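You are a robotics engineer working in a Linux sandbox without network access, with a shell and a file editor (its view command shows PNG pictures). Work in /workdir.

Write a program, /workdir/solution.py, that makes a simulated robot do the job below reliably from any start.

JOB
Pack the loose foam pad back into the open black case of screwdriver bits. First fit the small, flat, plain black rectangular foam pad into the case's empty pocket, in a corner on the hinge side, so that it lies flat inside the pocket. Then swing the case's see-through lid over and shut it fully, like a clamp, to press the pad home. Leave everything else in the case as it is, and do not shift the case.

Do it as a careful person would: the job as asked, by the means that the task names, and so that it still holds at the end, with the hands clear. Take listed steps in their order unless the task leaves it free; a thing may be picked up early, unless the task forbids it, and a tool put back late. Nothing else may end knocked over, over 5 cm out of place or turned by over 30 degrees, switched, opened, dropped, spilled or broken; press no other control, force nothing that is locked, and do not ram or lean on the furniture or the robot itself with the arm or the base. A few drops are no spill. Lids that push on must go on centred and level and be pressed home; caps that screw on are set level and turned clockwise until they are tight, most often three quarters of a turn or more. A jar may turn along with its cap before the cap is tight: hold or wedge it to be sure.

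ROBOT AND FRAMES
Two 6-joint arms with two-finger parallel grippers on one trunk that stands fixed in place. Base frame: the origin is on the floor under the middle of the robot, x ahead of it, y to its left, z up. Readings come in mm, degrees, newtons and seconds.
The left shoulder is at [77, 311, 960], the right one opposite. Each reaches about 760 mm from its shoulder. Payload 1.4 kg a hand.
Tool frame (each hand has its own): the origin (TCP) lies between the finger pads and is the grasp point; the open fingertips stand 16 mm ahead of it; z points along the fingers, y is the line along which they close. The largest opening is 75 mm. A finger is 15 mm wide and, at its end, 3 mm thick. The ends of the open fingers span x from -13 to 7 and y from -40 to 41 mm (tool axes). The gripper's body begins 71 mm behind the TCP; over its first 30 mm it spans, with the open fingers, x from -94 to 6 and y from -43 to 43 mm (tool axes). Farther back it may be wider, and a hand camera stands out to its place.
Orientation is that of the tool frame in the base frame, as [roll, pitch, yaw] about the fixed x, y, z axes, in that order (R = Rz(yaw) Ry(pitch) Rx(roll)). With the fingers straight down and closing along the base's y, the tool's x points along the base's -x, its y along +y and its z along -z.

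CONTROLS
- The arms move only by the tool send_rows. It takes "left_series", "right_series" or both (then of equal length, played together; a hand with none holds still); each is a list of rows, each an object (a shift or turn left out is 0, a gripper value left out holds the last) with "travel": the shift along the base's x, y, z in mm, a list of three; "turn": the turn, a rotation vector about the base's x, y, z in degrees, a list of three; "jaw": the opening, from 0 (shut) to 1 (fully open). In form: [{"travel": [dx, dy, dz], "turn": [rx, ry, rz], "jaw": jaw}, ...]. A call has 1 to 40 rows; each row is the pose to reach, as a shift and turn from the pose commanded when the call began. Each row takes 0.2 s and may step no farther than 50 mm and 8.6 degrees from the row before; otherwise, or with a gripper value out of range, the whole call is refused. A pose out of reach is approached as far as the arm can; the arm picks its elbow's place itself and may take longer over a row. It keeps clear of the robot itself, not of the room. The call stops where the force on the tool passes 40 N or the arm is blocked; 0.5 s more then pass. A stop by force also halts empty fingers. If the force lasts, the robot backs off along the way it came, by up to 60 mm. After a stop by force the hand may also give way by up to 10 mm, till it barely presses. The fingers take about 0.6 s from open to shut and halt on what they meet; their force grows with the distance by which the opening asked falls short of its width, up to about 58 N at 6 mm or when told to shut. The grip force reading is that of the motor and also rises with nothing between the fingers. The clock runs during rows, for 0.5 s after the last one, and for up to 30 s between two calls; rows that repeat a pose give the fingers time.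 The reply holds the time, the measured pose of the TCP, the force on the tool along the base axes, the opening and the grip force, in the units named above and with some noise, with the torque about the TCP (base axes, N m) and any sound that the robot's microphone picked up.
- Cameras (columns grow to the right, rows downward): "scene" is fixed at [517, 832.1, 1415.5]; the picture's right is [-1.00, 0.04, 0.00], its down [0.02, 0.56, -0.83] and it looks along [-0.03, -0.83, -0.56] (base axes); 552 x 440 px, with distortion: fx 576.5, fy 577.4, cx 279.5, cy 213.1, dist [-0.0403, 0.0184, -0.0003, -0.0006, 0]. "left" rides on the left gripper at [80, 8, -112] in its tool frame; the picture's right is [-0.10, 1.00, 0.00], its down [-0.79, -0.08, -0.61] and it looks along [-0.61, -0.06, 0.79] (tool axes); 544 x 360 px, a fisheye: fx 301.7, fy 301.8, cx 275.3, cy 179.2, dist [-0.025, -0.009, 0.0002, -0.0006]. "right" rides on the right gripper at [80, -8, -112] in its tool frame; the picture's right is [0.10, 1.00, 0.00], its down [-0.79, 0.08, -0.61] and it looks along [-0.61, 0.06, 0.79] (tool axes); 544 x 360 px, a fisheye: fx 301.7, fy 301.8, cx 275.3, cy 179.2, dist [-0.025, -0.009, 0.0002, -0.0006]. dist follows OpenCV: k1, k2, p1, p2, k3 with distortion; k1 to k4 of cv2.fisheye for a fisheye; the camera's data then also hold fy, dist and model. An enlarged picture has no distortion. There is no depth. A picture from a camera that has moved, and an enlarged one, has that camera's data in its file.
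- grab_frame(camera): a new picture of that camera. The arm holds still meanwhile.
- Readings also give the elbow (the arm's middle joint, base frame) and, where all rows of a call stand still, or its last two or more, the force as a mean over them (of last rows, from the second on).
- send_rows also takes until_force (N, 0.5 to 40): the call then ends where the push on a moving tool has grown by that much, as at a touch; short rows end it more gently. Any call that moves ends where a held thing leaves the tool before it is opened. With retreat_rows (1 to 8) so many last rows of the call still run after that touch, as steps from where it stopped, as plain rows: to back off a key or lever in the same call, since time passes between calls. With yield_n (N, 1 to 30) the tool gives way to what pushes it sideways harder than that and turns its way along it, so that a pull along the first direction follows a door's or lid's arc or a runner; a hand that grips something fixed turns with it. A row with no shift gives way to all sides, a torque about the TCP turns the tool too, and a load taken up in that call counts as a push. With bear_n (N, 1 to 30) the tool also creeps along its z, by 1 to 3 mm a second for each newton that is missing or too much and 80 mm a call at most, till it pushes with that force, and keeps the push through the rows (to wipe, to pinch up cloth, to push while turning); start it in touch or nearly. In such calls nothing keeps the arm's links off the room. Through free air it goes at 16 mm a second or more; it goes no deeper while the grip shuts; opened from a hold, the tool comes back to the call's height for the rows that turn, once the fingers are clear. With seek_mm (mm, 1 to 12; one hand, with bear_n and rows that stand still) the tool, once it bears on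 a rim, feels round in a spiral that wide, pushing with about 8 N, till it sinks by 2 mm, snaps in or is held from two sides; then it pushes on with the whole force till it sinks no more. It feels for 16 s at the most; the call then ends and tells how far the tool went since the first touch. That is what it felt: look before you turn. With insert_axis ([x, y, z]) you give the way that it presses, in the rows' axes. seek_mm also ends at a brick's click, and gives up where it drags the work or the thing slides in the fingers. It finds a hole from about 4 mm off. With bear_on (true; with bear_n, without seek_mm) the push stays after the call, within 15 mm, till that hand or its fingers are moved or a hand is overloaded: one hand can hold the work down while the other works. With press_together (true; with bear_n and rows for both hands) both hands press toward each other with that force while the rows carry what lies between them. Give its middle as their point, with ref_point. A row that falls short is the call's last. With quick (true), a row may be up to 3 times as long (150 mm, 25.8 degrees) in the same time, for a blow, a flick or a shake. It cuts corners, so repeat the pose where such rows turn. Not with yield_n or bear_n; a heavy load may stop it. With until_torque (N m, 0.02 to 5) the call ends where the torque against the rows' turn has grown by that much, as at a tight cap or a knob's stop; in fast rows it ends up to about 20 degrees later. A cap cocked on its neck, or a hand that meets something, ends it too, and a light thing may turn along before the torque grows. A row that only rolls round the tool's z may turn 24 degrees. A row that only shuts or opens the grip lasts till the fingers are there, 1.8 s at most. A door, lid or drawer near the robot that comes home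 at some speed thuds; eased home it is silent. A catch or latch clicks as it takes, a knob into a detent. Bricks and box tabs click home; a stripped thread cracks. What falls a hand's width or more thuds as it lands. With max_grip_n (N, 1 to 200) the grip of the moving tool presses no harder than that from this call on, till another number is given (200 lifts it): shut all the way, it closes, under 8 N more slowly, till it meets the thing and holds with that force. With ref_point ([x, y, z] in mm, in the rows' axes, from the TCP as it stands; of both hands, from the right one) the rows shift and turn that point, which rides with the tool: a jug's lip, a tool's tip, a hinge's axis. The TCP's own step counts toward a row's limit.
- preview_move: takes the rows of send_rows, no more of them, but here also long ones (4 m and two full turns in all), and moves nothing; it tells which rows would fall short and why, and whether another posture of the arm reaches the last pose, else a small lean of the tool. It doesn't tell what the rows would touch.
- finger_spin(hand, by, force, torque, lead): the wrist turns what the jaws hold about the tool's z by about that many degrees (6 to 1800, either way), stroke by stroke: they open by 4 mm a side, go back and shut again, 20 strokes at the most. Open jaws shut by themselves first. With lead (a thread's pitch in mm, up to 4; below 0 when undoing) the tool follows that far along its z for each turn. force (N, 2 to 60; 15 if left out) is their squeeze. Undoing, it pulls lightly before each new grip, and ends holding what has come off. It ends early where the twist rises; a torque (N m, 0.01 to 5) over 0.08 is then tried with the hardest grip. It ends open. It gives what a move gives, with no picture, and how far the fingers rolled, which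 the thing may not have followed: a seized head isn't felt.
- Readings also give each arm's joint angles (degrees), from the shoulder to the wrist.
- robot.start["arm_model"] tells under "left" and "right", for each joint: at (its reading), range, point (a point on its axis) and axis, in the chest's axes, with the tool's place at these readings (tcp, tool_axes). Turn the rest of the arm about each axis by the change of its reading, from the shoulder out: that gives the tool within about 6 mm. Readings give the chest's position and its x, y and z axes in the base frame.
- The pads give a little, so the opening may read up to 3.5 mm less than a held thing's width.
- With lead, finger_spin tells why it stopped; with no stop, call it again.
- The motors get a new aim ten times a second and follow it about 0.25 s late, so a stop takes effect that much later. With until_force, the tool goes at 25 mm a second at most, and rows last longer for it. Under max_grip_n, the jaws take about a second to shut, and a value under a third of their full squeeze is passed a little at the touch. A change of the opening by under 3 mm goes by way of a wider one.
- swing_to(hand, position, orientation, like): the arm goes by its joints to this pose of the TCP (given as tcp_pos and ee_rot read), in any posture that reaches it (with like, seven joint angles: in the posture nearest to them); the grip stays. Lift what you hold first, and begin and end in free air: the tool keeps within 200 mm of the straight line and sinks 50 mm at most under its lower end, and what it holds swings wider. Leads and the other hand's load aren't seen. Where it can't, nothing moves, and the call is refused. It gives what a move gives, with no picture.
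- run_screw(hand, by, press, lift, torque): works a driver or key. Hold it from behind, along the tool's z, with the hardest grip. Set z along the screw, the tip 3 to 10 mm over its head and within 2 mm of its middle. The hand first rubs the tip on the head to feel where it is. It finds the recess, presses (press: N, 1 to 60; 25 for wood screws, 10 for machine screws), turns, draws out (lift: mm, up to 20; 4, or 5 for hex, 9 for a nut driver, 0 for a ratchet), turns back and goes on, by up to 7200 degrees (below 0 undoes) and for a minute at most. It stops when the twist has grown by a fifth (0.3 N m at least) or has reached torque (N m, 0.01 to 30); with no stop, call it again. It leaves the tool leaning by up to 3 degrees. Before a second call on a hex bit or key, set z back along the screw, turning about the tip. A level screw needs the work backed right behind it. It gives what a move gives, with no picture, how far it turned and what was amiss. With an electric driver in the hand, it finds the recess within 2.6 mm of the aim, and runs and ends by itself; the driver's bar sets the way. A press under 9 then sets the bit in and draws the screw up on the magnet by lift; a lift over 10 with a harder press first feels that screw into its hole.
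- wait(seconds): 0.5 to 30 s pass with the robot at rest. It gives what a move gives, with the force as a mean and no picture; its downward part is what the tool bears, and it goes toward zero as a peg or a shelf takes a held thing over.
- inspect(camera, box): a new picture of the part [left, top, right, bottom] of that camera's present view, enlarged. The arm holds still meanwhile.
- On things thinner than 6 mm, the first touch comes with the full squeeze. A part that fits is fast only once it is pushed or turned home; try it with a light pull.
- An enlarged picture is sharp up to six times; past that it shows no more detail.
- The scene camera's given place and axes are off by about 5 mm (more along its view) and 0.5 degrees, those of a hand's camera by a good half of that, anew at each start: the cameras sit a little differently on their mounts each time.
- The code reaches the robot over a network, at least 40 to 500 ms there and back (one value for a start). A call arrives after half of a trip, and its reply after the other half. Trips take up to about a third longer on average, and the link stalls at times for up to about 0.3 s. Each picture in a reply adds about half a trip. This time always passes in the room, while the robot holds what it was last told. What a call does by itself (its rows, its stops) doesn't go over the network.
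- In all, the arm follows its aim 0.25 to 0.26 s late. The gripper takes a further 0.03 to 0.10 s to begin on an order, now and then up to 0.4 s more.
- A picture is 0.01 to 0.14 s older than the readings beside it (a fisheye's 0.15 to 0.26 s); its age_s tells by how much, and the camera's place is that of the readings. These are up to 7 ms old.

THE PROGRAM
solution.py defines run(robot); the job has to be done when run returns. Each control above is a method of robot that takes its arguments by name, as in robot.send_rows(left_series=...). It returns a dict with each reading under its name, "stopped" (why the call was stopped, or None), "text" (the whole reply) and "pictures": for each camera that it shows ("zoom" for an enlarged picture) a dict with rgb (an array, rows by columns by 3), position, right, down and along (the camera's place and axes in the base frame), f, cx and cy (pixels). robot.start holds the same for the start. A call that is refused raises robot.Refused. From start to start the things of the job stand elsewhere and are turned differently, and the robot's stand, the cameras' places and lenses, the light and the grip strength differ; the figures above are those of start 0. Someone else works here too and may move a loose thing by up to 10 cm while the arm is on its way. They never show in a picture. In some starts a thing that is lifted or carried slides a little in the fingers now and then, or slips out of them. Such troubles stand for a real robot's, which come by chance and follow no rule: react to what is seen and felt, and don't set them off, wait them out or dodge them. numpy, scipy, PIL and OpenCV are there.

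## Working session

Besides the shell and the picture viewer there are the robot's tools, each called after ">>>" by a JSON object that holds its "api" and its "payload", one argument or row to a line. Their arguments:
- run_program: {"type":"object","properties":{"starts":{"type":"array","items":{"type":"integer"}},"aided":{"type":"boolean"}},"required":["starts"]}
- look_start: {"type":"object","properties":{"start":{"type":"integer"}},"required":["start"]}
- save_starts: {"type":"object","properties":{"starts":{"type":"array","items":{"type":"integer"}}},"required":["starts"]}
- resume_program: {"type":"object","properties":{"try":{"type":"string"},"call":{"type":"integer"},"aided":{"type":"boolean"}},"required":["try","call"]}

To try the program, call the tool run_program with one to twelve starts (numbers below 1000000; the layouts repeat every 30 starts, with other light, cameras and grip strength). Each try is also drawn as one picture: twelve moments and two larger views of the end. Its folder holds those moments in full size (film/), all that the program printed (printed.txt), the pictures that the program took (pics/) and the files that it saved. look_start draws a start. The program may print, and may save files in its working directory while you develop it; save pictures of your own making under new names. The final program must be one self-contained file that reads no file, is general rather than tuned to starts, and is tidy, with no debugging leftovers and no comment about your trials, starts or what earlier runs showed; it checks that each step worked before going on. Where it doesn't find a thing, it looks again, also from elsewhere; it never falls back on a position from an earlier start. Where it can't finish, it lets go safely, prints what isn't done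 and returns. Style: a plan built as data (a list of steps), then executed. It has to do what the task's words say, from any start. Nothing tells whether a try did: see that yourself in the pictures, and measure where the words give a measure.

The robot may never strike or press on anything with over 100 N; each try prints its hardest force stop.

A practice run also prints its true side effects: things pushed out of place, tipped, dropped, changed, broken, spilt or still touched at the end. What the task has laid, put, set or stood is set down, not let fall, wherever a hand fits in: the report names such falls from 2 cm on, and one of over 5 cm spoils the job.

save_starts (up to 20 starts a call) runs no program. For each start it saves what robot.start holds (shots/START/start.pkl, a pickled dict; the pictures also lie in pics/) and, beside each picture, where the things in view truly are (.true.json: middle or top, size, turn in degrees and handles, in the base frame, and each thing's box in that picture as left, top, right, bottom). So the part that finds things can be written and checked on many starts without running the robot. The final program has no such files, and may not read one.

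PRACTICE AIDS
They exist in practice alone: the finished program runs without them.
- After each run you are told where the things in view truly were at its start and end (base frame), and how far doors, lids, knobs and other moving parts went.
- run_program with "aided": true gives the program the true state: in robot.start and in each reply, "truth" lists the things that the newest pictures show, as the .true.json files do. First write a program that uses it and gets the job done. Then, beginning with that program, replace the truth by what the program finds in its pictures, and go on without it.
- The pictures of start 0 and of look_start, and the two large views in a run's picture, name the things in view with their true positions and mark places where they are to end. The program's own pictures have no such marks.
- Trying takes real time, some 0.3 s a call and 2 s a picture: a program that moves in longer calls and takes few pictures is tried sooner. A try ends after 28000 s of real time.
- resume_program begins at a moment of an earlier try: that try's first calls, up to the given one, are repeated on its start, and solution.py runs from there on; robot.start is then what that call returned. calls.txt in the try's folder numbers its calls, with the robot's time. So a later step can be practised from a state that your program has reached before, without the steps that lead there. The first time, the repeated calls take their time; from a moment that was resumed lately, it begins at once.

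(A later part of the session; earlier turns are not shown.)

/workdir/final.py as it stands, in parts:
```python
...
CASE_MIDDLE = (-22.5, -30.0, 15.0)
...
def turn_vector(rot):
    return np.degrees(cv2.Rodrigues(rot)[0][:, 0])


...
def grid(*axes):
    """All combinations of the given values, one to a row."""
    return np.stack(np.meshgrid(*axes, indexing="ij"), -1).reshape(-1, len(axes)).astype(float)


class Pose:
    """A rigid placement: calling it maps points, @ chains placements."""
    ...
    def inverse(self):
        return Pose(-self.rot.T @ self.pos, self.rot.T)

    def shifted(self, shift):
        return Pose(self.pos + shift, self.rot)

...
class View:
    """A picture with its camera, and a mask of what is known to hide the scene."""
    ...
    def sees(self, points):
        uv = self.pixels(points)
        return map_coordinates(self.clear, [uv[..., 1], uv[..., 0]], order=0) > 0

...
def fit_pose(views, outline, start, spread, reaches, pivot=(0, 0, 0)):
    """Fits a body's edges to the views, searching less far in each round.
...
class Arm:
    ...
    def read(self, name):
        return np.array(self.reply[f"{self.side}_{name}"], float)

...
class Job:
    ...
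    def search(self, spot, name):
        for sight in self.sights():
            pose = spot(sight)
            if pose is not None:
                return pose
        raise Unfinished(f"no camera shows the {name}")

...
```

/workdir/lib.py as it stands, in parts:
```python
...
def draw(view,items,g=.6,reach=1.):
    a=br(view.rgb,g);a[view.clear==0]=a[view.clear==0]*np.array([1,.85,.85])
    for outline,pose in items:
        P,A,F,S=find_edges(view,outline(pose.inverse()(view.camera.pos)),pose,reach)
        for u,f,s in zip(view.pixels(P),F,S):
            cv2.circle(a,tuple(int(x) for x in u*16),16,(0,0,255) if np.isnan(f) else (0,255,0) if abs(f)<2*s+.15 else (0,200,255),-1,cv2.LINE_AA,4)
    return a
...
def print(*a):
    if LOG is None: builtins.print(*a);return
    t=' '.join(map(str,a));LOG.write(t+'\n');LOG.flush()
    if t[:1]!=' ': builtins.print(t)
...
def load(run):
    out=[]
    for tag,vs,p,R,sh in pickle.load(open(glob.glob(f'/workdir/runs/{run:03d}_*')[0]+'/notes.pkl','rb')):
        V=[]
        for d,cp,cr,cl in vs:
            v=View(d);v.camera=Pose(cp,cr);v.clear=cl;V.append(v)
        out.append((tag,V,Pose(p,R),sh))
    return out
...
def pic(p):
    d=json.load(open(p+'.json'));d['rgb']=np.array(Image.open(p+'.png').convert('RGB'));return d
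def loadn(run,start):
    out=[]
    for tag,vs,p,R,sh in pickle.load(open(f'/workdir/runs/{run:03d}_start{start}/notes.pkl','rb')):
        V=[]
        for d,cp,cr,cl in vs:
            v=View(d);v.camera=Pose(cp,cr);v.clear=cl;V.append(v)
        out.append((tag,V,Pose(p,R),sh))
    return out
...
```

```bash
cd /workdir; cat > t53.py <<'E'
from lib import *
d='runs/047_start86/pics/'
N=loadn(48,86)
V21=N[21][1][0]
rot=(V21.camera@View(V21.data).camera.inverse()).rot
off=V21.camera.pos-View(V21.data).camera.pos
def views(n,like):
    out=[]
    w=View(pic(d+'%03d_right'%n));z=View(pic(d+'%03d_zoom'%(n+1)))
    for v in (w,z): v.camera=Pose(v.camera.pos+off,rot@v.camera.rot)
    w.clear=N[like][1][0].clear.copy()
    # mask for zoom from wide's mask
    H,W=z.gray.shape;yy,xx=np.mgrid[:H,:W]
    rays=np.stack([(xx-z.data['cx'])/z.focal,(yy-z.data['cy'])/z.focal,np.ones((H,W))],-1)
    z.clear&=w.sees(z.camera(rays.reshape(-1,3)*100)).reshape(H,W).astype(np.uint8)
    return [w,z]
case=Pose([492,-89,721.5])
ims=[]
for n,like in ((64,18),(67,19),(70,20),(74,21),(81,22),(83,22),(85,22),(92,23),(99,24)):
    vs=views(n,like)
    res=[]
    for reach in (4,7,11):
        c,s=fit_pose(vs,case_details,case,[reach-1]*3+[2,2,2],[*np.geomspace(reach,.7,6),.7],CASE_MIDDLE)
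        res.append((c,s))
    steps=np.arange(-2,3)*4
    best=max((fit_pose(vs,case_details,case.shifted(s),[6]*3+[2,2,2],[*np.geomspace(5,.7,6),.7],CASE_MIDDLE) for s in grid(steps,steps,[-4,0,4])),key=lambda f:f[1])
    print(n,[(c.pos,round(s,2)) for c,s in res],'best',best[0].pos,turn_vector(best[0].rot),round(best[1],2))
    case=best[0]
    if n in (74,81,92): ims+= [cv2.resize(draw(v,[(case_details,case)]),(int(v.gray.shape[1]*480/v.gray.shape[0]),480)) for v in vs]
cv2.imwrite('pics/a.png',np.vstack([np.hstack(ims[i:i+2]) for i in (0,2,4)]))
E
python t53.py
```

```text
64 [(array([492.78, -86.45, 720.99]), 0.86), (array([492.78, -86.45, 720.99]), 0.86), (array([492.83, -86.41, 721.05]), 0.85)] best [492.74 -86.44 721.  ] [0.21 0.42 0.09] 0.86
67 [(array([492.83, -87.14, 721.41]), 0.88), (array([492.84, -87.14, 721.4 ]), 0.87), (array([492.84, -87.14, 721.4 ]), 0.87)] best [492.8  -87.13 721.42] [-0.09  0.07  0.12] 0.88
70 [(array([492.13, -86.  , 720.9 ]), 0.91), (array([492.13, -85.99, 720.9 ]), 0.91), (array([492.11, -85.99, 720.91]), 0.91)] best [492.1  -85.99 720.91] [-0.12  0.07  0.28] 0.91
74 [(array([491.33, -86.16, 721.68]), 0.79), (array([491.31, -86.16, 721.68]), 0.79), (array([491.26, -86.16, 721.69]), 0.79)] best [491.62 -86.42 721.53] [ 0.03 -0.1   0.31] 0.9
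81 [(array([490.98, -87.13, 721.06]), 0.38), (array([488.61, -88.59, 722.23]), 0.44), (array([492.2 , -95.71, 720.59]), 0.79)] best [492.16 -95.7  720.61] [-0.28  1.17  0.13] 0.79
83 [(array([492.2 , -95.74, 720.53]), 0.79), (array([492.2 , -95.74, 720.53]), 0.79), (array([492.2 , -95.74, 720.53]), 0.79)] best [492.15 -95.73 720.56] [-0.29  1.23  0.12] 0.79
85 [(array([492.27, -95.74, 720.61]), 0.78), (array([492.27, -95.74, 720.61]), 0.78), (array([492.27, -95.74, 720.61]), 0.78)] best [492.21 -95.72 720.64] [-0.27  1.25  0.13] 0.79
92 [(array([491.57, -95.42, 720.15]), 0.74), (array([491.56, -95.42, 720.13]), 0.74), (array([491.54, -95.41, 720.13]), 0.74)] best [491.52 -95.4  720.14] [-0.17  0.01  0.07] 0.74
99 [(array([491.06, -94.62, 720.49]), 0.79), (array([491.04, -94.62, 720.48]), 0.79), (array([491.05, -94.62, 720.5 ]), 0.79)] best [491.   -94.62 720.5 ] [-0.03  0.06  0.25] 0.79
```

View /workdir/pics/a.png

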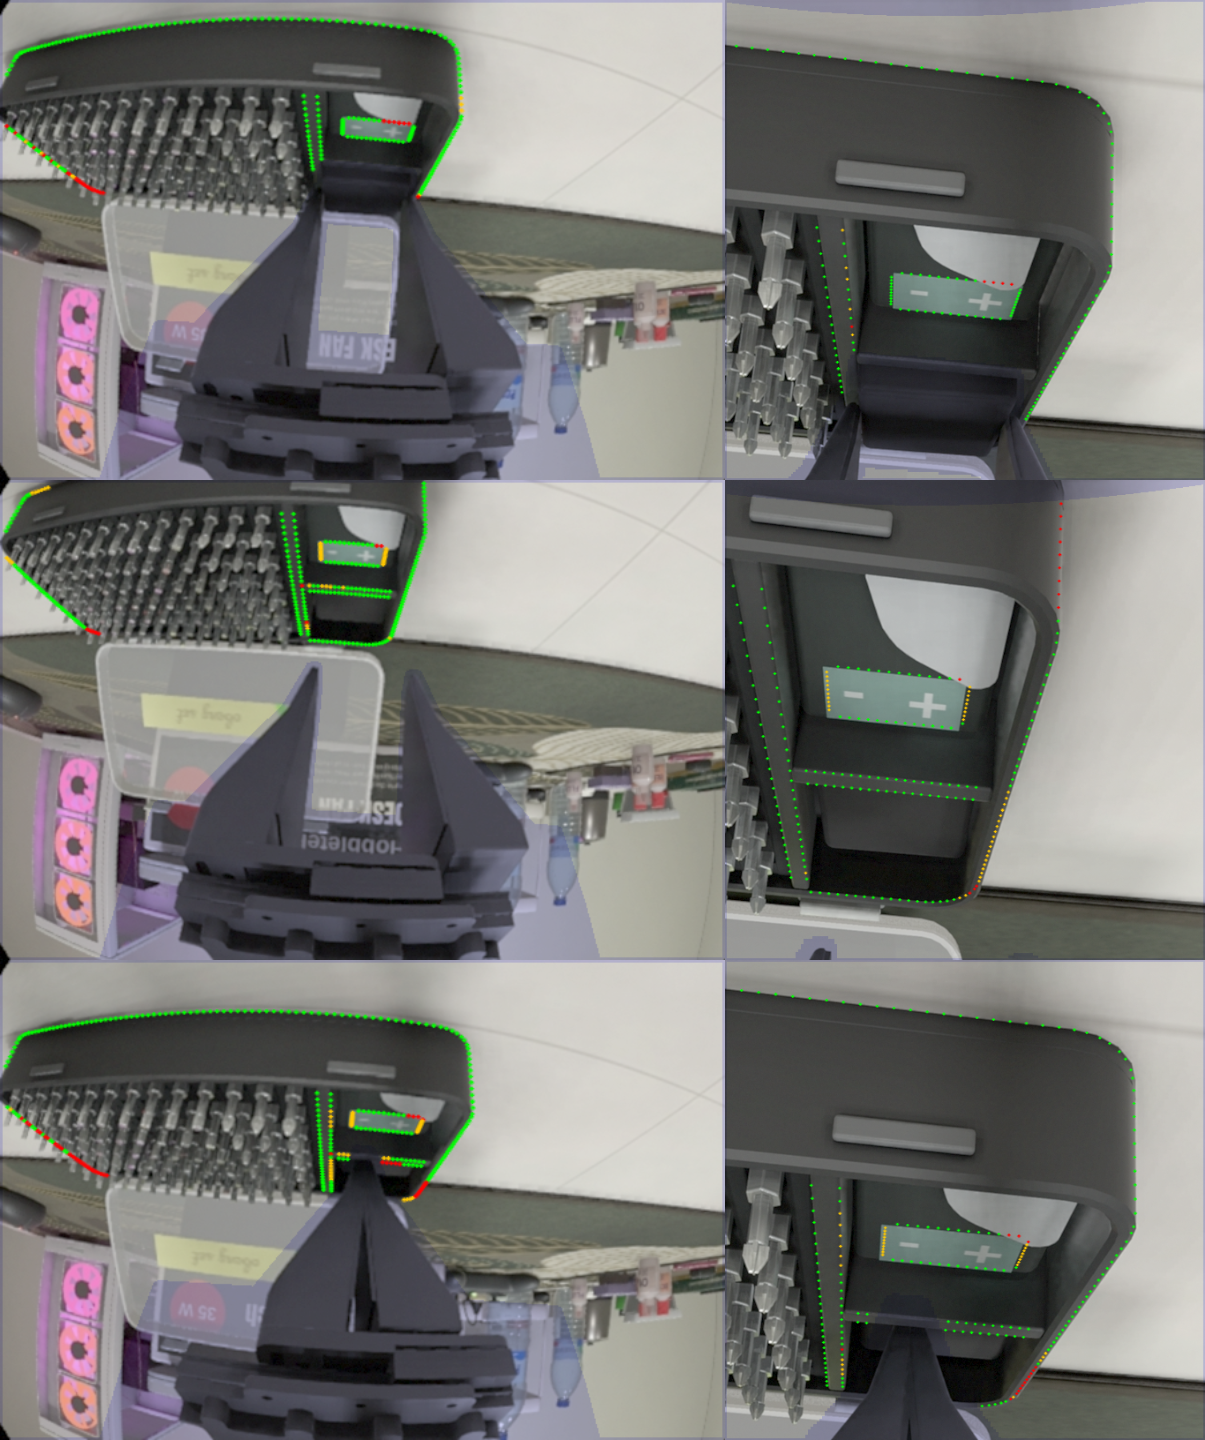

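```bash
cd /workdir; cat > probe.py <<'E'
def run(robot):
    s=robot.start
    print({k:v for k,v in s.items() if k.startswith('right') or k in('t','stopped')})
    print(s['text'][:600])
    r=robot.grab_frame(camera='right')
    print([(t['name'],t.get('top') or t.get('centre')) for t in r.get('truth',[]) if 'pocket' in t['name'] or 'foam' in t['name']])
E
cp probe.py solution.py
```

```text
(no output)
```

>>> {"api": "resume_program", "payload": {
  "try": "047_start86",
  "call": 66,
  "aided": true
}}

```text
start 86: the program ran to its end; ended at 68 s after 1 calls; force stops 0; side effects: case foam is still touched; picture: runs/049_start86/film.png
truly, at the start (base frame, mm): foam pad middle [500.0, 116.0, 724.0], turned 173.0 degrees; bit case pocket top [492.0, -90.0, 723.0], turned -90.0 degrees; bit case lid middle [557.0, -150.0, 778.0], turned to 123.8 degrees (shut 0.0, open 180.0); bit case middle [471.0, -160.0, 731.0], turned -90.0 degrees; small opening pick middle [440.0, -89.0, 733.0], turned -90.0 degrees; bit magnetiser middle [447.0, -90.0, 727.0], turned -90.0 degrees; blue brush middle [320.0, 513.0, 723.0], turned -82.0 degrees; plastic spudger middle [360.0, 510.0, 722.0], turned -94.0 degrees; power adapter middle [575.0, -150.0, 749.0], turned 0.0 degrees; alcohol pad middle [440.0, 500.0, 734.0], turned -90.0 degrees; microfibre cloth middle [374.0, 698.0, 721.0]
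truly, at the end (base frame, mm): foam pad middle [495.0, -90.0, 746.0], turned 89.0 degrees; bit case pocket top [492.0, -90.0, 723.0], turned -90.0 degrees; bit case lid middle [557.0, -150.0, 778.0], turned to 123.7 degrees (shut 0.0, open 180.0); cross bit middle [482.0, -117.0, 737.0], turned -90.0 degrees; cross bit middle [494.0, -117.0, 737.0], turned -90.0 degrees; cross bit middle [470.0, -117.0, 737.0], turned -90.0 degrees; cross bit middle [506.0, -117.0, 737.0], turned -90.0 degrees; cross bit middle [482.0, -125.0, 737.0], turned -90.0 degrees; cross bit middle [494.0, -125.0, 737.0], turned -90.0 degrees; cross bit middle [470.0, -125.0, 737.0], turned -90.0 degrees; cross bit middle [458.0, -117.0, 737.0], turned -90.0 degrees; cross bit middle [506.0, -125.0, 737.0], turned -90.0 degrees; cross bit middle [482.0, -133.0, 737.0], turned -90.0 degrees; cross bit middle [458.0, -125.0, 737.0], turned -90.0 degrees; cross bit middle [494.0, -133.0, 737.0], turned -90.0 degrees; bit magnetiser middle [447.0, -90.0, 727.0], turned -90.0 degrees
truly, parts that move: bit case lid turns from 0 (shut) to 180 (open) degrees: 123.8 at the start, 123.7 to 123.8 on the way, 123.7 at the end; laptop lid turns from 0 (shut) to 130 (open) degrees: -0 at the start, -0 to -0 on the way, -0 at the end
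{'stopped': None, 't': 67.5, 'right_tcp_pos': [485.6, -86.7, 766.1], 'right_ee_rot': [179.0, 39.8, 177.7], 'right_contact_force': [-1.4, -1.2, 1.0], 'right_moment': [0.04, -0.08, -0.03], 'right_finger_gap': 30.4, 'right_finger_force': 14.0, 'right_joint angles': [31.2, 40.5, 0.0, 108.3, -4.0, 109.8, 26.8], 'right_elbow': [223.5, -201.2, 1160.4], "right joints allow a turn about the tool's z of": [90.0, -150.0]}
t: 67.5
left_tcp_pos: [300.2, 399.0, 983.3]
left_ee_rot: [-179.8, -0.3, 179.8]
left_contact_force: [-0.6, 0.2, 1.4]
left_moment: [0.01, 0.04, -0.02]
left_finger_gap: 75.1
left_finger_force: 0.1
left_joint angles: [-19.2, 6.6, 0.0, 97.0, 76.8, 89.9, -19.4]
left_elbow: [106.3, 316.3, 1223.9]
right_tcp_pos: [485.6, -86.7, 766.1]
right_ee_rot: [179.0, 39.8, 177.7]
right_contact_force: [-1.4, -1.2, 1.0]
right_moment: [0.04, -0.08, -0.03]
right_finger_gap: 30.4
right_finger_force: 14.0
right_joint angles: [31.2, 40.5, 0.0, 108.3, -4.0, 109.8, 26.8]
right_elbow: [223.5, -201.2, 1160.4]
right joints a
[('foam pad', [495.0, -90.0, 746.0]), ('bit case pocket', [492.0, -90.0, 723.0])]
```

>>> {"api": "resume_program", "payload": {
  "try": "047_start86",
  "call": 67,
  "aided": true
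}}

```text
start 86: the program ran to its end; ended at 69 s after 1 calls; force stops 0; side effects: none; picture: runs/050_start86/film.png
truly, at the start (base frame, mm): foam pad middle [500.0, 116.0, 724.0], turned 173.0 degrees; bit case pocket top [492.0, -90.0, 723.0], turned -90.0 degrees; bit case lid middle [557.0, -150.0, 778.0], turned to 123.8 degrees (shut 0.0, open 180.0); bit case middle [471.0, -160.0, 731.0], turned -90.0 degrees; small opening pick middle [440.0, -89.0, 733.0], turned -90.0 degrees; bit magnetiser middle [447.0, -90.0, 727.0], turned -90.0 degrees; blue brush middle [320.0, 513.0, 723.0], turned -82.0 degrees; plastic spudger middle [360.0, 510.0, 722.0], turned -94.0 degrees; power adapter middle [575.0, -150.0, 749.0], turned 0.0 degrees; alcohol pad middle [440.0, 500.0, 734.0], turned -90.0 degrees; microfibre cloth middle [374.0, 698.0, 721.0]
truly, at the end (base frame, mm): foam pad middle [495.0, -90.0, 737.0], turned 89.0 degrees; bit case pocket top [492.0, -90.0, 723.0], turned -90.0 degrees; bit case lid middle [557.0, -150.0, 778.0], turned to 123.8 degrees (shut 0.0, open 180.0); cross bit middle [482.0, -117.0, 737.0], turned -90.0 degrees; cross bit middle [494.0, -117.0, 737.0], turned -90.0 degrees; cross bit middle [470.0, -117.0, 737.0], turned -90.0 degrees; cross bit middle [506.0, -117.0, 737.0], turned -90.0 degrees; cross bit middle [482.0, -125.0, 737.0], turned -90.0 degrees; cross bit middle [494.0, -125.0, 737.0], turned -90.0 degrees; cross bit middle [470.0, -125.0, 737.0], turned -90.0 degrees; cross bit middle [458.0, -117.0, 737.0], turned -90.0 degrees; cross bit middle [506.0, -125.0, 737.0], turned -90.0 degrees; cross bit middle [482.0, -133.0, 737.0], turned -90.0 degrees; cross bit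 middle [494.0, -133.0, 737.0], turned -90.0 degrees; cross bit middle [458.0, -125.0, 737.0], turned -90.0 degrees; bit magnetiser middle [447.0, -90.0, 727.0], turned -90.0 degrees
truly, parts that move: bit case lid turns from 0 (shut) to 180 (open) degrees: 123.8 at the start, 123.7 to 123.8 on the way, 123.8 at the end
{'stopped': None, 't': 68.5, 'right_tcp_pos': [485.3, -86.5, 766.2], 'right_ee_rot': [179.0, 39.8, 177.7], 'right_contact_force': [-1.9, -1.7, 1.2], 'right_mean force': [-1.35, -0.9, 1.0], 'right_moment': [0.03, -0.04, -0.01], 'right_finger_gap': 33.8, 'right_finger_force': 0.0, 'right_joint angles': [31.2, 40.5, 0.0, 108.3, -4.0, 109.8, 26.8], 'right_elbow': [226.4, -201.2, 1160.8], "right joints allow a turn about the tool's z of": [90.0, -150.0]}
t: 68.5
left_tcp_pos: [300.2, 399.0, 983.3]
left_ee_rot: [-179.8, -0.3, 179.8]
left_contact_force: [-0.6, 0.2, 1.4]
left_mean force: [-0.64, 0.19, 0.57]
left_moment: [-0.01, 0.02, -0.04]
left_finger_gap: 75.1
left_finger_force: 0.1
left_joint angles: [-19.2, 6.6, 0.0, 97.0, 76.8, 89.9, -19.4]
left_elbow: [108.7, 314.8, 1220.9]
right_tcp_pos: [485.3, -86.5, 766.2]
right_ee_rot: [179.0, 39.8, 177.7]
right_contact_force: [-1.9, -1.7, 1.2]
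right_mean force: [-1.35, -0.9, 1.0]
right_moment: [0.03, -0.04, -0.01]
right_finger_gap: 33.8
right_finger_force: 0.0
right_joint angles: [31.2, 40.5, 0.0, 108
[('foam pad', [495.0, -90.0, 737.0]), ('bit case pocket', [492.0, -90.0, 723.0])]
```

>>> {"api": "resume_program", "payload": {
  "try": "047_start86",
  "call": 69,
  "aided": true
}}

```text
start 86: the program ran to its end; ended at 72 s after 1 calls; force stops 0; side effects: none; picture: runs/051_start86/film.png
truly, at the start (base frame, mm): foam pad middle [500.0, 116.0, 724.0], turned 173.0 degrees; bit case pocket top [492.0, -90.0, 723.0], turned -90.0 degrees; bit case lid middle [557.0, -150.0, 778.0], turned to 123.8 degrees (shut 0.0, open 180.0); bit case middle [471.0, -160.0, 731.0], turned -90.0 degrees; small opening pick middle [440.0, -89.0, 733.0], turned -90.0 degrees; bit magnetiser middle [447.0, -90.0, 727.0], turned -90.0 degrees; blue brush middle [320.0, 513.0, 723.0], turned -82.0 degrees; plastic spudger middle [360.0, 510.0, 722.0], turned -94.0 degrees; power adapter middle [575.0, -150.0, 749.0], turned 0.0 degrees; alcohol pad middle [440.0, 500.0, 734.0], turned -90.0 degrees; microfibre cloth middle [374.0, 698.0, 721.0]
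truly, at the end (base frame, mm): foam pad middle [495.0, -90.0, 737.0], turned 89.0 degrees; bit case pocket top [492.0, -90.0, 723.0], turned -90.0 degrees; bit case lid middle [557.0, -150.0, 778.0], turned to 123.8 degrees (shut 0.0, open 180.0); cross bit middle [482.0, -117.0, 737.0], turned -90.0 degrees; cross bit middle [470.0, -117.0, 737.0], turned -90.0 degrees; cross bit middle [494.0, -117.0, 737.0], turned -90.0 degrees; cross bit middle [482.0, -125.0, 737.0], turned -90.0 degrees; cross bit middle [458.0, -117.0, 737.0], turned -90.0 degrees; cross bit middle [470.0, -125.0, 737.0], turned -90.0 degrees; cross bit middle [506.0, -117.0, 737.0], turned -90.0 degrees; cross bit middle [494.0, -125.0, 737.0], turned -90.0 degrees; cross bit middle [458.0, -125.0, 737.0], turned -90.0 degrees; cross bit middle [482.0, -133.0, 737.0], turned -90.0 degrees; cross bit middle [506.0, -125.0, 737.0], turned -90.0 degrees; cross bit middle [470.0, -133.0, 737.0], turned -90.0 degrees; cross bit middle [494.0, -133.0, 737.0], turned -90.0 degrees
truly, parts that move: bit case lid turns from 0 (shut) to 180 (open) degrees: 123.8 at the start, 123.7 to 123.8 on the way, 123.8 at the end
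{'stopped': None, 't': 72.3, 'right_tcp_pos': [483.0, -87.4, 782.0], 'right_ee_rot': [179.1, 38.9, 178.1], 'right_contact_force': [0.7, 0.2, -2.4], 'right_moment': [0.03, -0.08, -0.04], 'right_finger_gap': 34.4, 'right_finger_force': 0.0, 'right_joint angles': [31.0, 37.8, 0.0, 107.8, -0.2, 109.1, 26.6], 'right_elbow': [215.5, -206.2, 1167.4], "right joints allow a turn about the tool's z of": [90.0, -150.0]}
t: 72.3
left_tcp_pos: [300.2, 399.0, 983.2]
left_ee_rot: [-179.8, -0.3, 179.8]
left_contact_force: [-0.6, 0.2, 1.4]
left_moment: [0.01, 0.04, -0.02]
left_finger_gap: 75.1
left_finger_force: 0.1
left_joint angles: [-19.2, 6.6, 0.0, 97.0, 76.8, 89.9, -19.4]
left_elbow: [107.3, 316.3, 1223.9]
right_tcp_pos: [483.0, -87.4, 782.0]
right_ee_rot: [179.1, 38.9, 178.1]
right_contact_force: [0.7, 0.2, -2.4]
right_moment: [0.03, -0.08, -0.04]
right_finger_gap: 34.4
right_finger_force: 0.0
right_joint angles: [31.0, 37.8, 0.0, 107.8, -0.2, 109.1, 26.6]
right_elbow: [215.5, -206.2, 1167.4]
right joints all
[('foam pad', [495.0, -90.0, 737.0]), ('bit case pocket', [492.0, -90.0, 723.0])]
```

```bash
cd /workdir; cp final.py solution.py; cat > t54.py <<'E'
from lib import *
d='runs/047_start86/pics/'
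ims=[]
for n in (67,70,74,81):
    a=cv2.imread(d+'%03d_right.png'%n)
    j=json.load(open(d+'%03d_right.json'%n));print(n,{k:j[k] for k in j if k in('position','age_s','t')})
    a=cv2.resize(a[110:260,190:360],None,fx=4,fy=4,interpolation=cv2.INTER_CUBIC)
    ims.append(np.uint8(255*(a/255)**.6))
cv2.imwrite('pics/a.png',np.vstack([np.hstack(ims[:2]),np.hstack(ims[2:])]))
E
python t54.py; for r in runs/047_start*; do echo $r $(grep -c . $r/calls.txt); done; sed -n 60,72p runs/048_start86/calls.txt; ls runs/049_start86 runs/050_start86/pics
```

```text
67 {'position': [351.8, -91.0, 812.3], 'age_s': 0.179}
70 {'position': [353.0, -90.2, 803.1], 'age_s': 0.176}
74 {'position': [350.2, -92.2, 796.7], 'age_s': 0.181}
81 {'position': [351.1, -92.7, 818.8], 'age_s': 0.187}
runs/047_start81 172
runs/047_start82 115
runs/047_start83 111
runs/047_start84 116
runs/047_start85 95
runs/047_start86 108
runs/047_start87 167
runs/047_start88 89
runs/047_start89 99
runs/047_start90 132
runs/047_start91 108
runs/047_start92 153
60 52.9 s grab_frame
61 53.0 s inspect
62 55.0 s inspect
63 57.5 s send_rows
64 57.5 s grab_frame
65 57.7 s inspect
66 60.3 s send_rows
67 60.4 s grab_frame
68 60.5 s inspect
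69 61.9 s send_rows
70 62.9 s send_rows
71 63.8 s send_rows
72 63.9 s grab_frame
runs/049_start86:
calls.txt
film
film.png
pics
printed.txt
solution.py

runs/050_start86/pics:
081_right.json
081_right.png
```

View /workdir/pics/a.png

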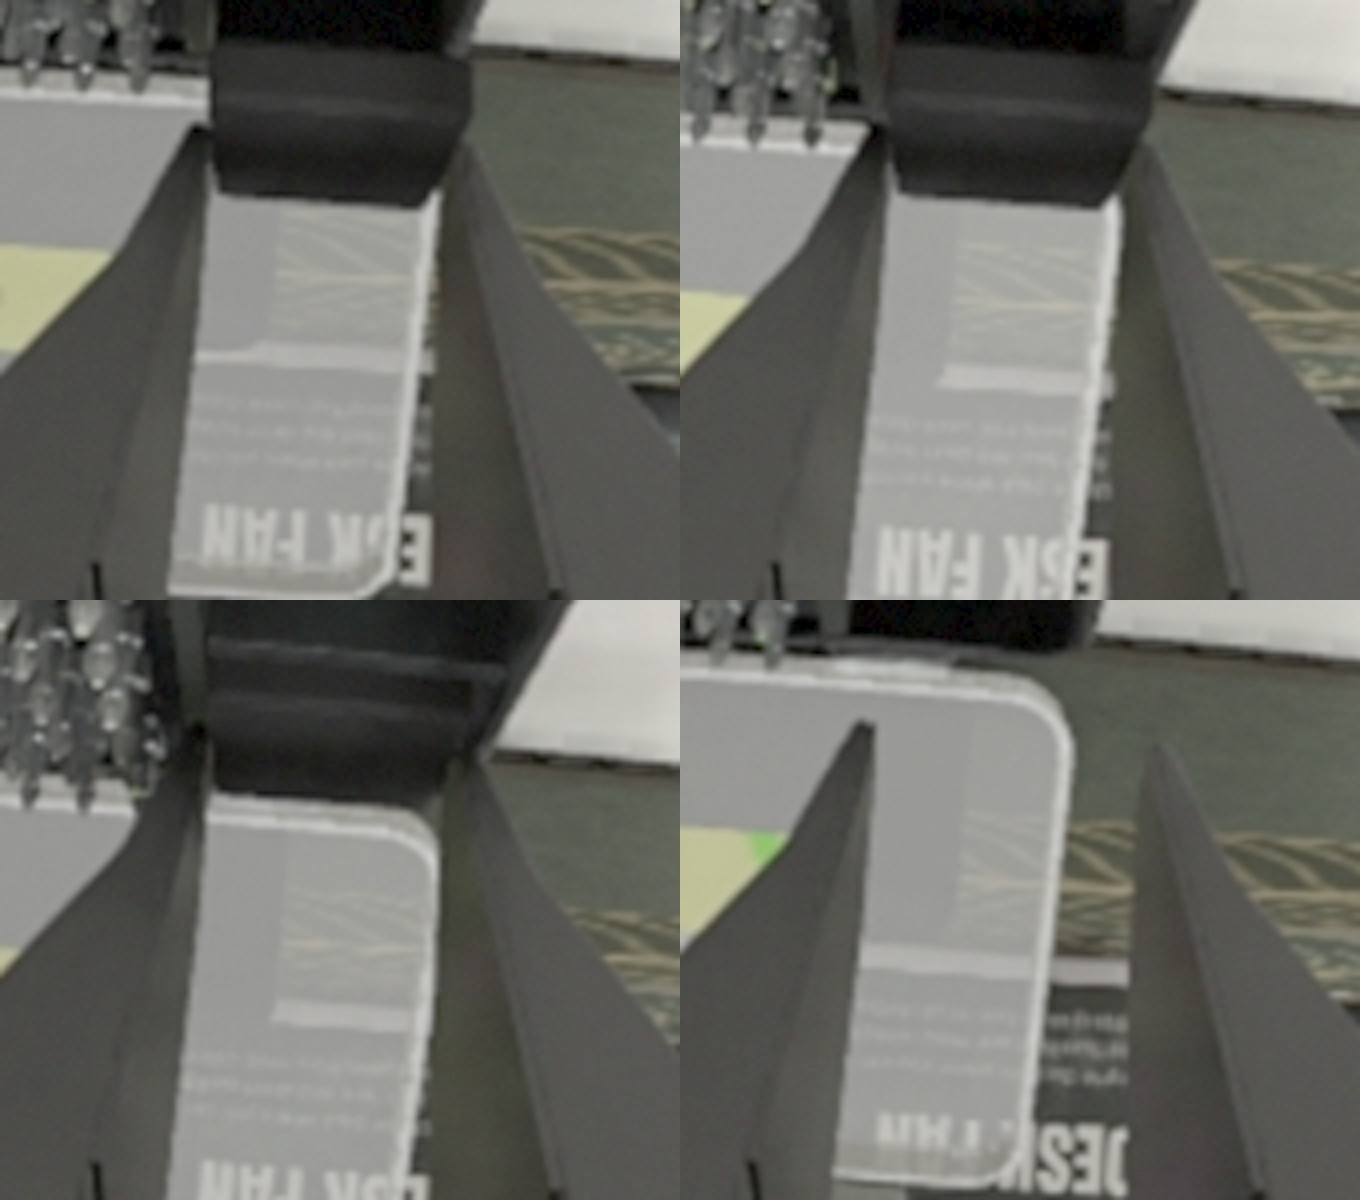

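```bash
cd /workdir; cmp final.py solution.py && echo restored; cat > t55.py <<'E'
import glob,re,numpy as np
np.set_printoptions(precision=1,suppress=True)
out=[]
for f in sorted(glob.glob('runs/*/log.txt')):
    L=open(f).read().split('\n')
    for i,l in enumerate(L):
        if '== let go of the pad' in l:
            b=[x for x in L[:i] if 'track case' in x][-1:]
            a=[]
            for x in L[i:]:
                if 'track case' in x:
                    a.append(x)
                    if float(x.split()[-1])>.52: break
            s=[x for x in L[:i] if 'sunk' in x][-1:]
            if not(a and b): continue
            P=lambda x:np.array(re.search(r'pos \[(.*?)\]',x).group(1).split(),float)
            out.append((f[5:16],P(a[-1])-P(b[0]),len(a),s[0].strip() if s else '',[x.strip()[:90] for x in L[i-2:i+4] if '!!' in x]))
print(len(out))
D=np.array([o[1] for o in out]);print(np.percentile(np.abs(D),[50,90,99,100],axis=0))
for o in out:
    if np.abs(o[1][:2]).max()>2.5 or o[2]>1 or o[4]: print(o)
E
python t55.py
```

```text
restored
105
[[0.7 0.9 0.5]
 [1.4 1.8 1. ]
 [2.2 2.6 1.5]
 [2.3 2.7 1.7]]
('020_start0/', array([-0.7,  2.6, -0.4]), 1, 'tips 5.6 sunk 2.628003854952979', [])
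('030_start21', array([ 0.7, -2.7, -0.2]), 1, 'overhang 6.3 sunk 3.3', [])
('033_start38', array([ 1.1, -2.5,  0.5]), 1, 'overhang 6.3 sunk 3.5', [])
```

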